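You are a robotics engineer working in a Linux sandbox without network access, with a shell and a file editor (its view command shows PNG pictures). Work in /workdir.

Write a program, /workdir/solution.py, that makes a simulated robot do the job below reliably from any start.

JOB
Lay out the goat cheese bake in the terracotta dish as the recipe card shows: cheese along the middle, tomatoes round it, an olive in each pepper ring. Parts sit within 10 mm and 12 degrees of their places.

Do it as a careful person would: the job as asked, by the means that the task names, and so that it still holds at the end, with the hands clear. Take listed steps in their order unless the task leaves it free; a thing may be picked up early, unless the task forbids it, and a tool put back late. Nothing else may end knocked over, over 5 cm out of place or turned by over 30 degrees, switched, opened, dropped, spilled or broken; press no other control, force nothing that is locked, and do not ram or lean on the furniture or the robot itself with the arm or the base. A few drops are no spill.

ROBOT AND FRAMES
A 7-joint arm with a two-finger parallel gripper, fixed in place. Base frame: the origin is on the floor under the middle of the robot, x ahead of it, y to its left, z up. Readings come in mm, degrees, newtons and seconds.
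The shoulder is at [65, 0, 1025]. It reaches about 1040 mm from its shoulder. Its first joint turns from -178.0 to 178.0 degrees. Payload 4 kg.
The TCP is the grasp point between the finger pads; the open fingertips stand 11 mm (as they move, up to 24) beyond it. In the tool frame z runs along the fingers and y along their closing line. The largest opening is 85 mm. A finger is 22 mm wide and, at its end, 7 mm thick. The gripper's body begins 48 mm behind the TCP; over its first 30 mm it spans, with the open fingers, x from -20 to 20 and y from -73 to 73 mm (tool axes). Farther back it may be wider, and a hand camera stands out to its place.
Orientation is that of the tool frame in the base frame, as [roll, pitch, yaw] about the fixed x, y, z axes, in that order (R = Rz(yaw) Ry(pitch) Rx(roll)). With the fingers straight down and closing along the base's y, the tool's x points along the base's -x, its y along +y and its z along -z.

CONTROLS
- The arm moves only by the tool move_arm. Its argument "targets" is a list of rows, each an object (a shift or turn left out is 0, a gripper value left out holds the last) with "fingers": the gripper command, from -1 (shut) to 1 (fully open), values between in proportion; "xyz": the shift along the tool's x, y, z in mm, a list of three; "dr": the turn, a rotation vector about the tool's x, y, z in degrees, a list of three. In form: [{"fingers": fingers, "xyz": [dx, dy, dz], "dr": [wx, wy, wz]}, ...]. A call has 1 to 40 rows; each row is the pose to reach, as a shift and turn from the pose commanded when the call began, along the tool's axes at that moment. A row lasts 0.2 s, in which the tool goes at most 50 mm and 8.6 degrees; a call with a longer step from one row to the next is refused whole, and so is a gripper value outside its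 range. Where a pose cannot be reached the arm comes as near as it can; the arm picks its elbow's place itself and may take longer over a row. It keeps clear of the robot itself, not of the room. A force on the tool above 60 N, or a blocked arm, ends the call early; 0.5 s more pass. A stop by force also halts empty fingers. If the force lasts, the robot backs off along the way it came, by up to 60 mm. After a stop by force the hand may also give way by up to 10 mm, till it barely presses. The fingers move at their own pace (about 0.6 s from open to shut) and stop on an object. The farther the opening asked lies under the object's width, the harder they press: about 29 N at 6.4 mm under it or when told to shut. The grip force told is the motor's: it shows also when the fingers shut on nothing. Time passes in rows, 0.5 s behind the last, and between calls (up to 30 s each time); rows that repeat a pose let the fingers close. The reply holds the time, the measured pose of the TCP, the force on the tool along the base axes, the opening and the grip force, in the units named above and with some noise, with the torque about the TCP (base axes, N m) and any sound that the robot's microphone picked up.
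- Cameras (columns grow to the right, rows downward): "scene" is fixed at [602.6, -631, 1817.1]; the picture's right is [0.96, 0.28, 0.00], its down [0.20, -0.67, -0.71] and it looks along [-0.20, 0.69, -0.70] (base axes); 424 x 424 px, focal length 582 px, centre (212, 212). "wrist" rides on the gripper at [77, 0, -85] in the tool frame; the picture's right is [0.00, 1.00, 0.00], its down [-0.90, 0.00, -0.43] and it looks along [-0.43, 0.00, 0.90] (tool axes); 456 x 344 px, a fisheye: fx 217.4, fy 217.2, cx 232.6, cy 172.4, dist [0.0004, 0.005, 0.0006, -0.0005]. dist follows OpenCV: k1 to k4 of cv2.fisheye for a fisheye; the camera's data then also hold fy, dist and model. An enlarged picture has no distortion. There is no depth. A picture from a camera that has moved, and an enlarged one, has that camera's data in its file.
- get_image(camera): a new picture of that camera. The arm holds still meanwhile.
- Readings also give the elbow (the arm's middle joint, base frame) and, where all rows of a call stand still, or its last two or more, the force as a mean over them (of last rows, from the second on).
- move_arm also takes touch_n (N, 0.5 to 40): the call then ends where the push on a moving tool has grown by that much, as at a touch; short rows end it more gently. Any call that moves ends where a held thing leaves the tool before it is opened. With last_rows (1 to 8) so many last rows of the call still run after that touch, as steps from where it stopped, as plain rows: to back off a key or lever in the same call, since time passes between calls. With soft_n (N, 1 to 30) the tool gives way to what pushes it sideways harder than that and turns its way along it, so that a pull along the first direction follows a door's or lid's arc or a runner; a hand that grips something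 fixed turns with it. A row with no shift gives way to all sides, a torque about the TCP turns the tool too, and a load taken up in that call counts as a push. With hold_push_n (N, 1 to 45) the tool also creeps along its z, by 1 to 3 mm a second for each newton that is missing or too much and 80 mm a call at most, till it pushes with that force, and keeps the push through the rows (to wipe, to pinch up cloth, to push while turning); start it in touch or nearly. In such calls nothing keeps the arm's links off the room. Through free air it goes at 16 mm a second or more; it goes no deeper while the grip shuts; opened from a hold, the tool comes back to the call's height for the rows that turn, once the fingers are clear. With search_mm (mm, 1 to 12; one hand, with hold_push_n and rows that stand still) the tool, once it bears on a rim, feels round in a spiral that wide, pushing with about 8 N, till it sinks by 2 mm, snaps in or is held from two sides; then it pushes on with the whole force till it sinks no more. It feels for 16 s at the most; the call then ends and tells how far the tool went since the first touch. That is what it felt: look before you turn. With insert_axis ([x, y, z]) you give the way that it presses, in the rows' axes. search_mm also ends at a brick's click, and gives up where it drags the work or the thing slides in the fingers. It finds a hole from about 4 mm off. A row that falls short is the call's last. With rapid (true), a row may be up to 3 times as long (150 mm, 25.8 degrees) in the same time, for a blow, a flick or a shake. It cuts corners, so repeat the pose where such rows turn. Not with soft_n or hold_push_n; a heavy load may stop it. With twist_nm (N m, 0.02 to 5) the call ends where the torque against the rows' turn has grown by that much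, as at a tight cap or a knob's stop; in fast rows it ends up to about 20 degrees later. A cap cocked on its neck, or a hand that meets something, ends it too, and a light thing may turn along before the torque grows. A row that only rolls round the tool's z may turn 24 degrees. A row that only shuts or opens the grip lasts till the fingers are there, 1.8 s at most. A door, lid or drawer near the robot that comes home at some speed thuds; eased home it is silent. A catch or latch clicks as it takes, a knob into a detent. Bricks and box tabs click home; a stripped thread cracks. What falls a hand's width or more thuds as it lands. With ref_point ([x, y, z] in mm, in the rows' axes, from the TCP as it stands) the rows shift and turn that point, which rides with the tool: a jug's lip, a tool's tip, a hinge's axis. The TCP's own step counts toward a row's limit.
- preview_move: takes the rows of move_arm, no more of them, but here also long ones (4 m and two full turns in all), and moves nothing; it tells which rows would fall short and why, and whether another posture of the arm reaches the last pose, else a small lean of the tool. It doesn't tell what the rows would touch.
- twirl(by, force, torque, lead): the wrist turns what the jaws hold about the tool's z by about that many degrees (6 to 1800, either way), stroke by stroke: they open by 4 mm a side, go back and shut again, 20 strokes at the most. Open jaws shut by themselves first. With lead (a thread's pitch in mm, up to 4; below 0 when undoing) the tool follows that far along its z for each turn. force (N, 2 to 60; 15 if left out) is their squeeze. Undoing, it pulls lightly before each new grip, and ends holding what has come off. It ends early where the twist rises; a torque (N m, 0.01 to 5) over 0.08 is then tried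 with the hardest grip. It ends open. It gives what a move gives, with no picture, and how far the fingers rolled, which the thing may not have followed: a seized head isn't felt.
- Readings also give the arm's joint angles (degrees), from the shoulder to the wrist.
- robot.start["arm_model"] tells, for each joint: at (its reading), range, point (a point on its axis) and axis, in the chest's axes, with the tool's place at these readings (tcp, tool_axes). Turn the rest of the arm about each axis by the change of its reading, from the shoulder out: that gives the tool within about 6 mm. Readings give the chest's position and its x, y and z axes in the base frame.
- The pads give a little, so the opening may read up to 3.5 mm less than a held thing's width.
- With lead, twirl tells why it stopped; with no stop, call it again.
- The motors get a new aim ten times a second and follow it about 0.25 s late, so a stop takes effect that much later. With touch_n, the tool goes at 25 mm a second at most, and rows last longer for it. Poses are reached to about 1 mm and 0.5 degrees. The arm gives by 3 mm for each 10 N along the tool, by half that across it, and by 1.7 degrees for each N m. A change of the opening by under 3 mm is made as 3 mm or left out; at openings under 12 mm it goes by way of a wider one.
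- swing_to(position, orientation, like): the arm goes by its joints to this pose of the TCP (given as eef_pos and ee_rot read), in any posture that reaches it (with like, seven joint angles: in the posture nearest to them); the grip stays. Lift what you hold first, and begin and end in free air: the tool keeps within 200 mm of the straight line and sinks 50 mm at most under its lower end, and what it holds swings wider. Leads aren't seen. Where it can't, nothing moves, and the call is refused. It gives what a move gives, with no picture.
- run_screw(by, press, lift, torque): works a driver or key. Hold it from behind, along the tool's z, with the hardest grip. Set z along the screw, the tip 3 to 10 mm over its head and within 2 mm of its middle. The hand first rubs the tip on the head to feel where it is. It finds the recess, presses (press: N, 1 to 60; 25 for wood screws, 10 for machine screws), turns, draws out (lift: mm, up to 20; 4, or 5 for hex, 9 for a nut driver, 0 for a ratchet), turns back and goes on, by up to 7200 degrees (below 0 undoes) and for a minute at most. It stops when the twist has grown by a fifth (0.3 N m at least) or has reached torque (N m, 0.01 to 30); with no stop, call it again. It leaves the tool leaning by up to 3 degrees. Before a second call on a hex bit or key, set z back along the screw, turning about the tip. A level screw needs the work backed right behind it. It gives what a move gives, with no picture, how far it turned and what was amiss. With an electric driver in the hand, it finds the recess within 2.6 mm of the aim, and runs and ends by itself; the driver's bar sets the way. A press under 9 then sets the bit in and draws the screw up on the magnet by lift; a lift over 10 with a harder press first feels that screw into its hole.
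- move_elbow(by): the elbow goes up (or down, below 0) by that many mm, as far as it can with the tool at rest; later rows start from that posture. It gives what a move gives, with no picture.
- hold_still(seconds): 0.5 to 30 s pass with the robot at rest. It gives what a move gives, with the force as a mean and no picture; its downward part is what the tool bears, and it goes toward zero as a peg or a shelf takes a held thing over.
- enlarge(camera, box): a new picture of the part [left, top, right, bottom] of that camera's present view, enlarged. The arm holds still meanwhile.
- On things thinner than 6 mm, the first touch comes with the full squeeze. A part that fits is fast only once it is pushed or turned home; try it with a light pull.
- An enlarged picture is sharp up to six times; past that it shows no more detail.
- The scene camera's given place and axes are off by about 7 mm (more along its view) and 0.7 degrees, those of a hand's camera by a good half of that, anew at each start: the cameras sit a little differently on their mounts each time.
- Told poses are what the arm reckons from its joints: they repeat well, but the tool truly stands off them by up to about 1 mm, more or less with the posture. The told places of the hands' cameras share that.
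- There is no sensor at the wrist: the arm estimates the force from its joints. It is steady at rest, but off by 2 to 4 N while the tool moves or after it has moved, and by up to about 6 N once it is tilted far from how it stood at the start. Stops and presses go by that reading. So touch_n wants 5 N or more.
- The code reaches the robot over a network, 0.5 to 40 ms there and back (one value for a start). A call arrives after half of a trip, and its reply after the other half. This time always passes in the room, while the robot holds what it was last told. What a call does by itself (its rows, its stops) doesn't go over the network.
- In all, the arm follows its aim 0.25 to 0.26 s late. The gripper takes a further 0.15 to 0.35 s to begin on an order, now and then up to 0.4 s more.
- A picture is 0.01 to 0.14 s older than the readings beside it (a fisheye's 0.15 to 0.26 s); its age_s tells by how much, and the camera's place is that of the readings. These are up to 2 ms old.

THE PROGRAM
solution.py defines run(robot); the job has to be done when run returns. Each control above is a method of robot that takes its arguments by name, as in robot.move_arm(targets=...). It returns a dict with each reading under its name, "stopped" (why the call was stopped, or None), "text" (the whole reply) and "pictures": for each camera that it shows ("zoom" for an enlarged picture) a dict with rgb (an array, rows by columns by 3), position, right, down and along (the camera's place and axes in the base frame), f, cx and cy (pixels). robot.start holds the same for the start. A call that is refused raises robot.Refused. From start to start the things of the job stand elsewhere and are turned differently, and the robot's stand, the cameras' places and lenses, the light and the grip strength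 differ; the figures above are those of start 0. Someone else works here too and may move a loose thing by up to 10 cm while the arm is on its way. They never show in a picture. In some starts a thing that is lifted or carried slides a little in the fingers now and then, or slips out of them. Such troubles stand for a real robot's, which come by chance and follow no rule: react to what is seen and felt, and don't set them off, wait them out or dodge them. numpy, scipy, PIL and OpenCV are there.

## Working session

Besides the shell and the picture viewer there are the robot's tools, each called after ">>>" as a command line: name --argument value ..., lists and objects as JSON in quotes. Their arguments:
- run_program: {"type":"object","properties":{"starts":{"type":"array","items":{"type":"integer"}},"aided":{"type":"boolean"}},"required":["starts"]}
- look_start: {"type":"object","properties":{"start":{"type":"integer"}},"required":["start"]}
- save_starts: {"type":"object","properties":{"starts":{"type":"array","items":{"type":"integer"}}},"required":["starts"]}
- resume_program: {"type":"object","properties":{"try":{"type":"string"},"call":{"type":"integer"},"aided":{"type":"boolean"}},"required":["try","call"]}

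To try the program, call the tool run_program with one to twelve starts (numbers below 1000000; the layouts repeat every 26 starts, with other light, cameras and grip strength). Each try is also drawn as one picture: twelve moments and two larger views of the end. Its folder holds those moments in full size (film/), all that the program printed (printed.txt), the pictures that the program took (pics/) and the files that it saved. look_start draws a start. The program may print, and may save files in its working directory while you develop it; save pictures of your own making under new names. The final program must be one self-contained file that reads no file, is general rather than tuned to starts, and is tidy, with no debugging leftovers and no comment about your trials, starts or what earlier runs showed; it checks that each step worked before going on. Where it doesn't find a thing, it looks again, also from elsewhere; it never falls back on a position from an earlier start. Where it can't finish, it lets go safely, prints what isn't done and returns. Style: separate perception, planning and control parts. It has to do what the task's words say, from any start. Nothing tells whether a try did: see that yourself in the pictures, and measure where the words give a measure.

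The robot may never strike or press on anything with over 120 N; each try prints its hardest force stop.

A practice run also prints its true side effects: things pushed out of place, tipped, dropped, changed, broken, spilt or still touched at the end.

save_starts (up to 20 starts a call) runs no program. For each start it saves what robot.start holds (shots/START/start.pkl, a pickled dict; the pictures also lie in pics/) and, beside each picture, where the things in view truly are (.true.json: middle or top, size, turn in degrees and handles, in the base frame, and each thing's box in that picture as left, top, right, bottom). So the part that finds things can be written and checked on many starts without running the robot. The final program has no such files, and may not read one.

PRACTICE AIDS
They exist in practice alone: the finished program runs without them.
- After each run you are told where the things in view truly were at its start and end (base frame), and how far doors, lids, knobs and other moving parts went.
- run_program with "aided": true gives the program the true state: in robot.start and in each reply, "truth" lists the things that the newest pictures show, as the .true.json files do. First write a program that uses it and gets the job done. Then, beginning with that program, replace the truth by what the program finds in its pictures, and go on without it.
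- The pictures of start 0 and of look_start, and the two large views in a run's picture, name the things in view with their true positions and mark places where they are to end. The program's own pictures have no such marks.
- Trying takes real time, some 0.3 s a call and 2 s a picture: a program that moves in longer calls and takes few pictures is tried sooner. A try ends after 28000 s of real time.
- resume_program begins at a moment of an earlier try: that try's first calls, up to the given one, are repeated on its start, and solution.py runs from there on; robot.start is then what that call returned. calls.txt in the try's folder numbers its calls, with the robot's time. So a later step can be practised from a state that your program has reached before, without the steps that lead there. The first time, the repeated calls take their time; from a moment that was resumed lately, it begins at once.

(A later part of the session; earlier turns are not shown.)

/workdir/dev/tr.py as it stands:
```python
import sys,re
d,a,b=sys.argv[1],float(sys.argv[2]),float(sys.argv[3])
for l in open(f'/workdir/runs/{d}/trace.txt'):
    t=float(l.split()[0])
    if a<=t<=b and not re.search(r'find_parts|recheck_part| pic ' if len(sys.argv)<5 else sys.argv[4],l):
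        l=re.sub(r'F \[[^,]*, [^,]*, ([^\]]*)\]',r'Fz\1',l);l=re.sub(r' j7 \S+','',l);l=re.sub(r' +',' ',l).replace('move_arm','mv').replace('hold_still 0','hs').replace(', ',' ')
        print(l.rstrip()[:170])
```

```bash
cd /workdir; grep -vE 'find_parts|measure_dish|  #|recheck_part (chee|pepp|oliv)' runs/067_start8/trace.txt | cut -c1-190 | grep -v 'recheck_part tomato.*truetilt 0' | head -120
```

```text
   0.0 ==== FILL tomato at (0, -61) in the dish after call 0
 485.0 measure_part tomato [130.7 637.2 760.5] yaw 43 tilt 0 sc 0.45 | err [-1.3  0.2  1.5] dyaw 3 truetilt 166
 485.0 measure_roll tomato [130.7 636.6 760.8] yaw 40 tilt -162 sc 0.65 | err [-1.3 -0.4  1.8] dyaw 0 truetilt 166
 485.0 roll -162 -> -98 bend 73 10
 485.0 plan_transfer w 63.5 open 79.5 cost 3.3/31.5 pick tilt 8 tw 44 put tilt 56 tw 69 room 73.7 44.1 nb 7
 490.8 recheck_part tomato [130.6 637.7 760.6] yaw 28 tilt -162 sc 0.72 | err [-1.4  0.7  1.6] dyaw -12 truetilt 166
 501.1 TROUBLE the fingers did not get hold of the tomato
 508.1 ==== FILL tomato at (0, -61) in the dish after call 22
 514.9 measure_part tomato [133.2 638.2 760.5] yaw 42 tilt 0 sc 0.46 | err [2.2 2.2 1.5] dyaw 2 truetilt 166
 514.9 measure_roll tomato [132.6 637.9 760.9] yaw 40 tilt 158 sc 0.50 | err [1.6 1.9 1.9] dyaw -0 truetilt 166
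 514.9 roll 158 -> 82 bend 13 65
 514.9 plan_transfer w 63.5 open 79.5 cost 4.3/28.9 pick tilt 40 tw 62 put tilt 36 tw 14 room 52.8 32.1 nb 6
 523.6 recheck_part tomato [134.8 637.8 761.4] yaw 40 tilt 158 sc 0.52 | err [3.8 1.8 2.4] dyaw -0 truetilt 166
 533.3 TROUBLE the fingers did not get hold of the tomato
 563.9 ==== FILL tomato at (0, -61) in the dish after call 51
 571.6 measure_part tomato [133.3 639.3 760.5] yaw 47 tilt 0 sc 0.34 | err [0.3 2.3 1.5] dyaw 9 truetilt 166
 571.6 measure_roll tomato [133.1 637.4 760.5] yaw 40 tilt 177 sc 0.49 | err [0.1 0.4 1.5] dyaw 2 truetilt 166
 571.6 roll 177 -> 113 bend 50 10
 571.6 plan_transfer w 63.5 open 79.5 cost 3.3/36.6 pick tilt 8 tw -131 put tilt 56 tw 69 room 38.3 42.7 nb 6
 578.9 recheck_part tomato [133.3 640.  760.3] yaw 49 tilt 177 sc 0.44 | err [0.3 3.  1.3] dyaw 11 truetilt 166
 588.6 TROUBLE the fingers did not get hold of the tomato
 596.6 ==== FILL tomato at (0, -61) in the dish after call 73
 602.3 measure_part tomato [135.1 638.3 760.5] yaw 33 tilt 0 sc 0.42 | err [2.1 0.3 1.5] dyaw -5 truetilt 166
 602.3 measure_roll tomato [134.8 638.3 762.2] yaw 31 tilt -52 sc 0.45 | err [1.8 0.3 3.2] dyaw -7 truetilt 166
 602.3 roll -52 -> -0 bend 62 15
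 602.3 plan_transfer w 63.5 open 79.5 cost 3.0/14.1 pick tilt 0 tw 37 put tilt 52 tw 68 room 85.6 34.0 nb 6
 607.0 recheck_part tomato [134.1 638.9 760.7] yaw 29 tilt -52 sc 0.59 | err [1.1 0.9 1.7] dyaw -9 truetilt 166
 616.5 TROUBLE the fingers did not get hold of the tomato
 647.8 ==== FILL tomato at (0, -61) in the dish after call 101
 683.1 TROUBLE no tomato lies where one was seen
 688.6 measure_part tomato [301.5 407.8 767.8] yaw -30 tilt 0 sc 0.16 | err [ 26.5 -55.2  -0.2] dyaw 44 truetilt 0
 688.6 measure_part tomato [302.4 408.1 767.8] yaw -29 tilt 0 sc 0.16 | err [ 27.4 -54.9  -0.2] dyaw 45 truetilt 0
 688.6 ==== FILL tomato at (0, -61) in the dish after call 121
 693.5 measure_part tomato [303.5 386.9 767.8] yaw 105 tilt 0 sc 0.14 | err [-53.5  44.9  -0.2] dyaw 145 truetilt 0
 693.5 measure_part tomato [302.4 388.3 767.8] yaw 104 tilt 0 sc 0.14 | err [-54.6  46.3  -0.2] dyaw 144 truetilt 0
 698.9 measure_part tomato [319.3 412.4 767.8] yaw -73 tilt 0 sc 0.11 | err [ 44.3 -50.6  -0.2] dyaw 1 truetilt 0
 698.9 measure_part tomato [319.  412.1 767.8] yaw -73 tilt 0 sc 0.12 | err [ 44.  -50.9  -0.2] dyaw 1 truetilt 0
 698.9 TROUBLE the tomato at (0, -61) in the dish is not there
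 729.1 ==== FILL tomato at (0, -61) in the dish after call 144
 766.2 measure_part tomato [135.5 639.6 760.5] yaw 39 tilt 0 sc 0.50 | err [0.5 0.6 1.5] dyaw 2 truetilt 166
 766.2 measure_roll tomato [135.5 639.5 760.5] yaw 37 tilt 177 sc 0.54 | err [0.5 0.5 1.5] dyaw -0 truetilt 166
 766.2 roll 177 -> 101 bend 10 65
 766.2 plan_transfer w 63.5 open 79.5 cost 4.3/41.6 pick tilt 40 tw 59 put tilt 36 tw 14 room 51.2 32.1 nb 6
 774.1 recheck_part tomato [137.2 640.7 760.3] yaw 39 tilt 177 sc 0.55 | err [2.2 1.7 1.3] dyaw 2 truetilt 166
 783.6 TROUBLE the fingers did not get hold of the tomato
 791.4 ==== FILL tomato at (0, -61) in the dish after call 178
 828.4 TROUBLE no tomato lies where one was seen
 856.0 ==== FILL tomato at (0, -61) in the dish after call 208
 895.5 measure_part tomato [137.1 641.4 760.5] yaw 48 tilt 0 sc 0.39 | err [1.1 2.4 1.5] dyaw 11 truetilt 166
 895.5 measure_roll tomato [136.4 640.2 760.5] yaw 41 tilt 179 sc 0.48 | err [0.4 1.2 1.5] dyaw 4 truetilt 166
 895.5 roll 179 -> 115 bend 41 7
 895.5 plan_transfer w 63.5 open 79.5 cost 3.5/37.2 pick tilt 16 tw -126 put tilt 48 tw -57 room 21.1 43.8 nb 6
 902.0 recheck_part tomato [136.7 641.5 760.5] yaw 54 tilt 179 sc 0.48 | err [0.7 2.5 1.5] dyaw 17 truetilt 166
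 911.7 TROUBLE the fingers did not get hold of the tomato
 920.5 ==== FILL tomato at (0, -61) in the dish after call 244
 956.0 TROUBLE no tomato lies where one was seen
 983.5 measure_part tomato [302.4 407.5 767.8] yaw -28 tilt 0 sc 0.15 | err [ 27.4 -55.5  -0.2] dyaw 46 truetilt 0
 983.5 measure_part tomato [321.6 403.6 767.8] yaw -91 tilt 0 sc 0.11 | err [-35.4  61.6  -0.2] dyaw -51 truetilt 0
 983.5 ==== FILL tomato at (0, -61) in the dish after call 272
 988.6 measure_part tomato [303.7 385.7 767.8] yaw 104 tilt 0 sc 0.13 | err [-53.3  43.7  -0.2] dyaw 144 truetilt 0
 988.6 measure_part tomato [295.3 384.2 767.8] yaw -177 tilt 0 sc 0.10 | err [-61.7  42.2  -0.2] dyaw -137 truetilt 0
 994.1 measure_part tomato [320.  411.7 767.8] yaw 136 tilt 0 sc 0.12 | err [ 45.  -51.3  -0.2] dyaw -150 truetilt 0
 994.1 measure_part tomato [294.4 382.9 787.8] yaw -44 tilt 0 sc 0.22 | err [-62.6  40.9  19.8] dyaw -4 truetilt 0
 994.1 TROUBLE the tomato at (0, -61) in the dish is not there
 999.6 ==== FILL tomato at (0, -61) in the dish after call 287
1002.2 TROUBLE no tomato lies where one was seen
1032.4 ==== FILL tomato at (0, -61) in the dish after call 303
1066.4 TROUBLE no tomato lies where one was seen
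1071.9 ==== FILL tomato at (0, -61) in the dish after call 323
1106.1 TROUBLE no tomato lies where one was seen
1136.2 ==== FILL tomato at (0, -61) in the dish after call 351
1172.0 TROUBLE no tomato lies where one was seen
1177.5 measure_part tomato [319.  410.8 767.8] yaw 124 tilt 0 sc 0.16 | err [ 44.  -52.2  -0.2] dyaw -162 truetilt 0
1177.5 measure_part tomato [294.  383.2 799.4] yaw 110 tilt 0 sc 0.20 | err [-63.   41.2  31.4] dyaw 150 truetilt 0
1177.5 ==== FILL tomato at (0, -61) in the dish after call 372
1182.3 measure_part tomato [300.8 385.  767.8] yaw 121 tilt 0 sc 0.16 | err [-56.2  43.   -0.2] dyaw 161 truetilt 0
1182.3 measure_part tomato [299.4 384.2 767.8] yaw 124 tilt 0 sc 0.19 | err [-57.6  42.2  -0.2] dyaw 164 truetilt 0
1187.6 measure_part tomato [320.3 411.5 767.8] yaw 136 tilt 0 sc 0.11 | err [ 45.3 -51.5  -0.2] dyaw -150 truetilt 0
1187.6 measure_part tomato [294.4 383.5 796. ] yaw -44 tilt 0 sc 0.20 | err [-62.6  41.5  28. ] dyaw -4 truetilt 0
1187.6 TROUBLE the tomato at (0, -61) in the dish is not there
1216.5 ==== FILL tomato at (0, -61) in the dish after call 395
1253.5 measure_part tomato [138.9 640.7 760.5] yaw 34 tilt 0 sc 0.47 | err [1.9 0.7 1.5] dyaw -2 truetilt 166
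1253.5 measure_roll tomato [137.5 640.  760.5] yaw 35 tilt 176 sc 0.50 | err [0.5 0.  1.5] dyaw -1 truetilt 166
1253.5 plan_transfer w 38.5 open 54.5 cost 0.0/3.0 pick tilt 0 tw -49 put tilt 0 tw -115 room 60.2 4.5 nb 0
1258.5 recheck_part tomato [137.2 639.3 760.5] yaw 41 tilt 0 sc 0.38 | err [ 0.2 -0.7  1.5] dyaw 5 truetilt 166
1289.9 recheck_part tomato [304.8 395.9 767.9] yaw -62 tilt 0 sc 0.36 | err [-0.2 -1.1  0.9] dyaw -7 truetilt 166
1289.9 measure_part tomato [304.1 393.8 767.8] yaw 116 tilt 0 sc 0.40 | err [-0.9 -3.2  0.8] dyaw 171 truetilt 166
1289.9 measure_part tomato [303.6 393.8 767.8] yaw 116 tilt 0 sc 0.41 | err [-1.4 -3.2  0.8] dyaw 171 truetilt 166
1289.9 RESULT tomato at (0, -61) in the dish [5.7 7.9]
1289.9 ==== FILL pepper ring at (-60, 0) in the dish after call 436
1295.8 measure_part pepper [391.   45.9 745. ] yaw 0 tilt 0 sc 0.91 | err [-1.  -1.1  0. ] dyaw 0 truetilt 0
1295.8 plan_transfer w 41.0 open 57.0 cost 0.0/0.0 pick tilt 0 tw 7 put tilt 0 tw 3 room 6.3 7.8 nb 1
1324.3 measure_part tomato [356.9 519.7 767.8] yaw -40 tilt 0 sc 0.57 | err [-1.1 -0.3 -0.2] dyaw -0 truetilt 0
1324.3 recheck_part tomato [304.2 393.4 767.7] yaw 116 tilt 0 sc 0.37 | err [-0.8 -3.6  0.7] dyaw 171 truetilt 166
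1324.3 measure_part pepper [324.3 480.9 776.3] yaw -0 tilt 0 sc 0.72 | err [-0.7 -0.1  0.3] dyaw 0 truetilt 0
1324.3 RESULT pepper ring at (-60, 0) in the dish [0.9 0. ]
1324.3 ==== FILL pepper ring at (0, 0) in the dish after call 461
1329.7 measure_part pepper [313.8 178.  745. ] yaw -0 tilt 0 sc 0.91 | err [-0.2 -0.   0. ] dyaw 0 truetilt 0
1329.7 plan_transfer w 41.0 open 57.0 cost 0.0/0.0 pick tilt 0 tw -6 put tilt 0 tw 23 room 19.5 9.2 nb 0
1357.0 recheck_part tomato [304.2 393.6 767.7] yaw 116 tilt 0 sc 0.41 | err [-0.8 -3.4  0.7] dyaw 171 truetilt 166
1357.0 measure_part pepper [358.8 431.6 776.3] yaw 0 tilt 0 sc 0.70 | err [-0.2 -0.4  0.3] dyaw 0 truetilt 0
1357.0 RESULT pepper ring at (0, 0) in the dish [0.9 0. ]
1357.0 ==== FILL pepper ring at (60, 0) in the dish after call 486
1362.1 measure_part pepper [491.  181.5 757. ] yaw 0 tilt 0 sc 0.89 | err [ 0.  -0.5  0. ] dyaw 0 truetilt 0
1362.1 plan_transfer w 41.0 open 57.0 cost 0.0/0.2 pick tilt 0 tw 7 put tilt 0 tw 15 room 19.7 5.2 nb 1
1388.6 recheck_part tomato [304.2 393.5 767.8] yaw 115 tilt 0 sc 0.40 | err [-0.8 -3.5  0.8] dyaw 170 truetilt 166
1388.6 measure_part pepper [391.9 382.8 776.3] yaw -0 tilt 0 sc 0.75 | err [-0.1 -0.2  0.3] dyaw 0 truetilt 0
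1388.6 RESULT pepper ring at (60, 0) in the dish [0.2 0. ]
1388.6 ==== FILL tomato at (0, -61) in the dish after call 511
1393.2 measure_part tomato [305.6 393.7 767.8] yaw -57 tilt 0 sc 0.45 | err [ 0.6 -3.3  0.8] dyaw -2 truetilt 166
1393.2 measure_part tomato [306.3 393.7 767.8] yaw 136 tilt 0 sc 0.37 | err [ 1.3 -3.3  0.8] dyaw -169 truetilt 166
1398.6 measure_part tomato [306.1 395.2 767.8] yaw -58 tilt 0 sc 0.41 | err [ 1.1 -1.8  0.8] dyaw -3 truetilt 166
1398.6 measure_part tomato [305.8 394.8 767.8] yaw -61 tilt 0 sc 0.38 | err [ 0.8 -2.2  0.8] dyaw -6 truetilt 166
1398.6 TROUBLE the tomato at (0, -61) in the dish is not there
1428.2 ==== FILL tomato at (0, -61) in the dish after call 534
1434.4 measure_part tomato [305.7 397.  767.8] yaw -59 tilt 0 sc 0.38 | err [0.7 0.  0.8] dyaw -4 truetilt 166
1434.4 measure_roll tomato [304.8 397.3 768.1] yaw -53 tilt -162 sc 0.64 | err [-0.2  0.3  1.1] dyaw 2 truetilt 166
1434.4 plan_transfer w 38.5 open 46.5 cost 2.5/11.2 pick tilt 8 tw 63 put tilt 8 tw 61 room 2.6 4.3 nb 0 NUDGE
1438.8 recheck_part tomato [305.6 396.7 768.4] yaw -53 tilt 0 sc 0.66 | err [ 0.6 -0.3  1.4] dyaw 2 truetilt 166
1459.2 recheck_part tomato [304.2 395.1 767.7] yaw -59 tilt 0 sc 0.41 | err [-1.8 -0.9  0.7] dyaw -2 truetilt 166
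```

```bash
cd /workdir; python3 dev/tr.py 067_start8 490 502 'find_parts|measure_dish' | cut -c1-200; python3 dev/tr.py 067_start8 607 617 'find_parts|measure_dish' | cut -c1-200;  python3 dev/tr.py 067_start8 1258 1285 'find_parts|measure_dish' | cut -c1-200; grep END runs/067_start8/trace.txt
```

```text
 490.8 #9 mv 3 [124.8 643.3 827.4] Fz0.0 op 79.2/79.5 g 0.1
 490.8 #10 pic 4 pick
 490.8 recheck_part tomato [130.6 637.7 760.6] yaw 28 tilt -162 sc 0.72 | err [-1.4 0.7 1.6] dyaw -12 truetilt 166
 494.2 #11 mv 14 T [129.3 637.9 772.5] Fz1.1 op 79.2/79.5 g 0.1
 496.1 #12 mv 3 [129.2 637.8 772.0] Fz1.2 op 59.7/56.9 g 0.0 stopped in row 3: the held thing left the tool; the commande
 497.1 #13 hs [129.3 637.9 772.3] Fz1.4 op 57.1/56.9 g 1.0 HELD [-0.6 0.1 13.5] yaw -90 tilt 166
 498.6 #14 mv 3 [129.3 637.9 772.3] Fz1.0 op 62.1/61.6 g 0.0
 499.6 #15 hs [129.3 637.9 772.3] Fz1.0 op 62.1/61.6 g 0.1
 501.1 #16 mv 5 [125.5 641.6 811.8] Fz-0.9 op 62.1/61.6 g 0.2
 501.1 TROUBLE the fingers did not get hold of the tomato
 607.0 #80 mv 3 [135.8 638.5 829.0] Fz-0.2 op 80.1/79.5 g 0.2
 607.0 #81 pic 29 pick
 607.0 recheck_part tomato [134.1 638.9 760.7] yaw 29 tilt -52 sc 0.59 | err [1.1 0.9 1.7] dyaw -9 truetilt 166
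 610.2 #82 mv 13 T [134.5 637.3 773.8] Fz0.3 op 80.1/79.5 g 0.1
 611.7 #83 mv 3 [134.6 637.4 773.9] Fz0.4 op 57.1/56.9 g 0.0
 612.7 #84 hs [134.6 637.4 773.9] Fz0.4 op 57.1/56.9 g 0.1
 614.0 #85 mv 3 [134.5 637.4 773.9] Fz0.4 op 62.4/61.6 g 0.2
 615.0 #86 hs [134.6 637.4 773.9] Fz0.4 op 62.4/61.6 g 0.2
 616.5 #87 mv 5 [134.6 637.6 813.9] Fz-0.4 op 62.4/61.6 g 0.0
 616.5 TROUBLE the fingers did not get hold of the tomato
1258.5 #416 mv 3 [137.8 640.0 831.6] Fz-0.7 op 54.4/54.5 g 0.0
1258.5 #417 pic 196 pick
1258.5 recheck_part tomato [137.2 639.3 760.5] yaw 41 tilt 0 sc 0.38 | err [ 0.2 -0.7 1.5] dyaw 5 truetilt 166
1261.9 #418 mv 14 T [136.8 640.3 776.1] Fz1.2 op 54.4/54.5 g 0.1
1264.1 #419 mv 3 [136.8 640.4 776.5] Fz3.5 op 34.9/31.9 g 10.1 HELD [-0.1 0.4 17.5] yaw 2 tilt 167
1265.1 #420 hs [136.8 640.4 776.5] Fz3.5 op 34.9/31.9 g 10.3 HELD [-0.1 0.4 17.5] yaw 2 tilt 167
1266.6 #421 mv 5 [136.9 640.1 784.0] Fz-2.5 op 34.9/31.9 g 10.0 HELD [-0. 0.1 17. ] yaw 2 tilt 167
1268.1 #422 mv 5 [136.7 640.5 834.6] Fz-2.0 op 34.9/31.9 g 10.1 HELD [-0.1 0.6 17.6] yaw 2 tilt 167
1272.2 #423 mv 18 [306.6 396.7 833.8] Fz-1.7 op 34.9/31.9 g 9.8 HELD [ 0. -0.5 16.8] yaw 1 tilt 167
1273.8 #424 move_elbow 0 [306.2 396.7 833.0] Fz-1.9 op 34.9/31.9 g 9.9 HELD [-0.3 -0. 17. ] yaw 1 tilt 167
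1273.8 #425 pic 197 transfer
1277.4 #426 mv 15 T [305.0 396.8 784.0] Fz-0.7 op 34.9/31.9 g 10.0 HELD [-0.1 -0.1 17. ] yaw 1 tilt 167
1278.7 #427 mv 3 [305.0 396.8 784.0] Fz-0.8 op 39.6/39.4 g 0.0
1279.7 #428 hs [305.0 396.8 784.0] Fz-0.9 op 39.6/39.4 g 0.0
1281.2 #429 mv 5 [305.7 396.4 823.4] Fz-1.3 op 39.6/39.4 g 0.0
1282.3 #430 mv 3 [305.5 396.2 853.7] Fz-3.3 op 39.6/39.4 g 0.0
1592.4 END worst 3.2 3.0 : c2/0 c1/0 c1/0 t3/0 t1/0 t1/2 t2/2 t1/0 t3/1r166 p1/0 p0/0 p1/0 o1/2 o2/1 o1/3
```

```bash
cd /workdir; for r in 047_start8 047_start44 047_start50; do echo == $r; grep -E '(measure|recheck)_part tomato.*truetilt ([1-9][0-9]+)' runs/$r/trace.txt | cut -c1-130 | awk 'NR<=16'; done; grep -hE '(measure|recheck)_part tomato.*truetilt ([1-9][0-9]+)' runs/0[34]*/trace.txt | sed -E 's/.*truetilt //' | sort -n | uniq -c | tr '\n' ';'
```

```text
== 047_start8
 485.5 measure_part tomato [131.4 637.9 760.5] yaw 42 tilt 0 sc 0.53 | err [-0.6  0.9  1.5] dyaw 2 truetilt 166
 491.8 recheck_part tomato [132.5 637.5 760.5] yaw 43 tilt 0 sc 0.50 | err [0.5 0.5 1.5] dyaw 3 truetilt 166
 521.2 recheck_part tomato [304.7 396.  767.8] yaw -61 tilt 0 sc 0.51 | err [-0.3 -1.   0.8] dyaw -4 truetilt 166
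 521.2 measure_part tomato [304.7 396.  767.8] yaw -61 tilt 0 sc 0.53 | err [-0.3 -1.   0.8] dyaw -4 truetilt 166
 556.3 recheck_part tomato [305.  395.6 767.3] yaw -62 tilt 0 sc 0.52 | err [-0.  -1.4  0.3] dyaw -5 truetilt 166
 588.8 recheck_part tomato [304.9 395.8 767.6] yaw -61 tilt 0 sc 0.51 | err [-0.1 -1.2  0.6] dyaw -4 truetilt 166
 621.0 recheck_part tomato [304.8 396.1 767.8] yaw -60 tilt 0 sc 0.50 | err [-0.2 -0.9  0.8] dyaw -3 truetilt 166
 659.5 recheck_part tomato [305.  395.8 767.3] yaw -62 tilt 0 sc 0.55 | err [-0.  -1.2  0.3] dyaw -5 truetilt 166
 708.6 recheck_part tomato [305.1 395.7 767.3] yaw -62 tilt 0 sc 0.55 | err [ 0.1 -1.3  0.3] dyaw -5 truetilt 166
 746.8 recheck_part tomato [305.  395.5 767.3] yaw -62 tilt 0 sc 0.51 | err [ 0.  -1.5  0.3] dyaw -5 truetilt 166
== 047_start44
 469.9 measure_part tomato [156.1 546.8 760.5] yaw 87 tilt 0 sc 0.56 | err [-0.9  0.8  1.5] dyaw 3 truetilt 158
 473.7 recheck_part tomato [156.3 545.4 760.5] yaw 85 tilt 0 sc 0.65 | err [-0.7 -0.6  1.5] dyaw 1 truetilt 158
 503.6 recheck_part tomato [310.6 311.9 767.9] yaw -43 tilt 0 sc 0.51 | err [0.6 0.9 0.9] dyaw 4 truetilt 158
 503.6 measure_part tomato [310.6 311.9 767.8] yaw -43 tilt 0 sc 0.51 | err [0.6 0.9 0.8] dyaw 4 truetilt 158
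 535.0 recheck_part tomato [310.7 311.5 767.9] yaw -43 tilt 0 sc 0.48 | err [0.7 0.5 0.9] dyaw 4 truetilt 158
 570.7 recheck_part tomato [310.7 311.8 767.9] yaw -43 tilt 0 sc 0.49 | err [0.7 0.8 0.9] dyaw 4 truetilt 158
 607.5 recheck_part tomato [311.  311.7 768.1] yaw -42 tilt 0 sc 0.49 | err [1.  0.7 1.1] dyaw 5 truetilt 158
 643.5 recheck_part tomato [310.6 311.7 767.9] yaw -42 tilt 0 sc 0.48 | err [0.6 0.7 0.9] dyaw 5 truetilt 158
 681.7 recheck_part tomato [310.6 311.7 768. ] yaw -43 tilt 0 sc 0.51 | err [0.6 0.7 1. ] dyaw 4 truetilt 158
 726.1 recheck_part tomato [310.7 311.9 768. ] yaw -42 tilt 0 sc 0.52 | err [0.7 0.9 1. ] dyaw 5 truetilt 158
 769.9 recheck_part tomato [310.9 311.9 768. ] yaw -43 tilt 0 sc 0.50 | err [0.9 0.9 1. ] dyaw 4 truetilt 158
== 047_start50
 304.9 recheck_part tomato [443.7 333.2 767.8] yaw 1 tilt 0 sc 0.08 | err [13.7 26.2 -0.2] dyaw -17 truetilt 123
 304.9 measure_part tomato [432.8 318.5 767.8] yaw -45 tilt 0 sc 0.28 | err [ 2.8 11.5 -0.2] dyaw -63 truetilt 123
 304.9 measure_part tomato [430.8 320.6 767.8] yaw -34 tilt 0 sc 0.26 | err [ 0.8 13.6 -0.2] dyaw -52 truetilt 123
 310.2 measure_part tomato [431.7 320.3 767.8] yaw -40 tilt 0 sc 0.31 | err [ 1.7 13.3 -0.2] dyaw -58 truetilt 123
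 310.2 measure_part tomato [430.2 319.3 767.8] yaw -31 tilt 0 sc 0.30 | err [ 0.2 12.3 -0.2] dyaw -49 truetilt 123
 316.1 measure_part tomato [430.6 319.  767.8] yaw -31 tilt 0 sc 0.25 | err [ 0.6 12.  -0.2] dyaw -49 truetilt 123
 316.1 measure_part tomato [432.5 321.5 767.8] yaw -43 tilt 0 sc 0.32 | err [ 2.5 14.5 -0.2] dyaw -61 truetilt 123
 354.7 measure_part tomato [429.  307.8 767.8] yaw 20 tilt 0 sc 0.54 | err [-1.   0.8 -0.2] dyaw 2 truetilt 123
 374.4 recheck_part tomato [428.8 307.1 767.8] yaw 19 tilt 0 sc 0.60 | err [-1.2  0.1 -0.2] dyaw 1 truetilt 123
 391.7 measure_part tomato [429.3 308.2 767.8] yaw 19 tilt 0 sc 0.61 | err [-0.7  1.2 -0.2] dyaw 1 truetilt 123
 414.8 recheck_part tomato [428.3 306.6 767.8] yaw 20 tilt 0 sc 0.56 | err [-1.7 -0.4 -0.2] dyaw 2 truetilt 123
 461.6 measure_part tomato [428.5 309.4 767.8] yaw 23 tilt 0 sc 0.50 | err [-1.5  2.4 -0.2] dyaw 5 truetilt 123
 478.9 recheck_part tomato [428.7 308.  768. ] yaw 22 tilt 0 sc 0.70 | err [-1.3  1.   0. ] dyaw 4 truetilt 123
 490.2 recheck_part tomato [445.5 331.  767.8] yaw 45 tilt 0 sc 0.13 | err [15.5 24.  -0.2] dyaw 27 truetilt 123
 490.2 measure_part tomato [432.9 318.  767.8] yaw -46 tilt 0 sc 0.30 | err [ 2.9 11.  -0.2] dyaw -64 truetilt 123
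 490.2 measure_part tomato [432.9 318.8 767.8] yaw -44 tilt 0 sc 0.33 | err [ 2.9 11.8 -0.2] dyaw -62 truetilt 123
      2 46;     53 47;     39 50;     33 117;     46 123;     11 158;     10 166;
```

```bash
cd /workdir; cp -r src dev/src_v7b; cp dev/src_v6/c_fitting.py src/c_fitting.py; cp dev/src_v6/a_head.py src/a_head.py; diff dev/src_v6/b_perception.py src/b_perception.py; diff dev/src_v6/e_control.py src/e_control.py; diff dev/src_v6/f_job.py src/f_job.py | sed -n '30,200p'
```

```text
<                  and all(spacing(spot, other.centre) > 60 for other in loose)
---
>                  and all(spacing(spot, other.centre) > 60 for other in self.loose_beside(part))
308c313,314
<         if (part.kind == TOMATO or part.on_edge) and not self.in_dish(part.centre):
---
>         may_stay = part.kind == TOMATO or part.on_edge or part.rolled_over
>         if may_stay and not self.in_dish(part.centre):
310c316
<         return sorted(spots, key=lambda spot: spacing(spot, part.centre))[:4]
---
>         return sorted(spots, key=lambda spot: spacing(spot, part.centre))
373c379,380
<         if place and spacing(part.centre, home) < 22:
---
>         self.tomato_lost |= part.kind == TOMATO
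>         if place and part.kind != TOMATO and spacing(part.centre, home) < 22:
382a390,391
>         if plan.part.frame.tilt < LEVEL and not self.in_dish(plan.part.centre):
>             self.vacated.append(plan.part)
388,392c397,400
<         if not self.in_dish(plan.result.centre):
<             return self.remember(plan.result, 2)
<         self.note(place, plan.result)
<         if plan.part.frame.tilt < LEVEL and not self.in_dish(plan.part.centre):
<             self.vacated.append(plan.part)
---
>         if self.in_dish(plan.result.centre):
>             self.note(place, plan.result)
>         else:
>             self.remember(plan.result, 2)
395,396c403,406
<         """Lay a part from the dish, or one that stands on its edge, flat on the table."""
<         plan = plan_parking(part, self.free_spots(part), self.around(neighbours, [place]))
---
>         """Lay a part from the dish, or one that has fallen over, flat on the table."""
>         loose = neighbours + [other for other in self.loose_beside(part) if self.credible(other)
>                               and all(apart(other, neighbour) for neighbour in neighbours)]
>         plan = plan_parking(part, self.free_spots(part), self.around(loose, [place]))
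427c437,439
<         if part.on_edge:
---
>         if part.rolled_over and self.tries[place] > self.ROLLING_TRIES:
>             part = part.upright()
>         if part.on_edge or part.rolled_over:
430c442
<         plan = plan_transfer(part, goals, around)
---
>         plan = plan_placing(part, goals, around)
```

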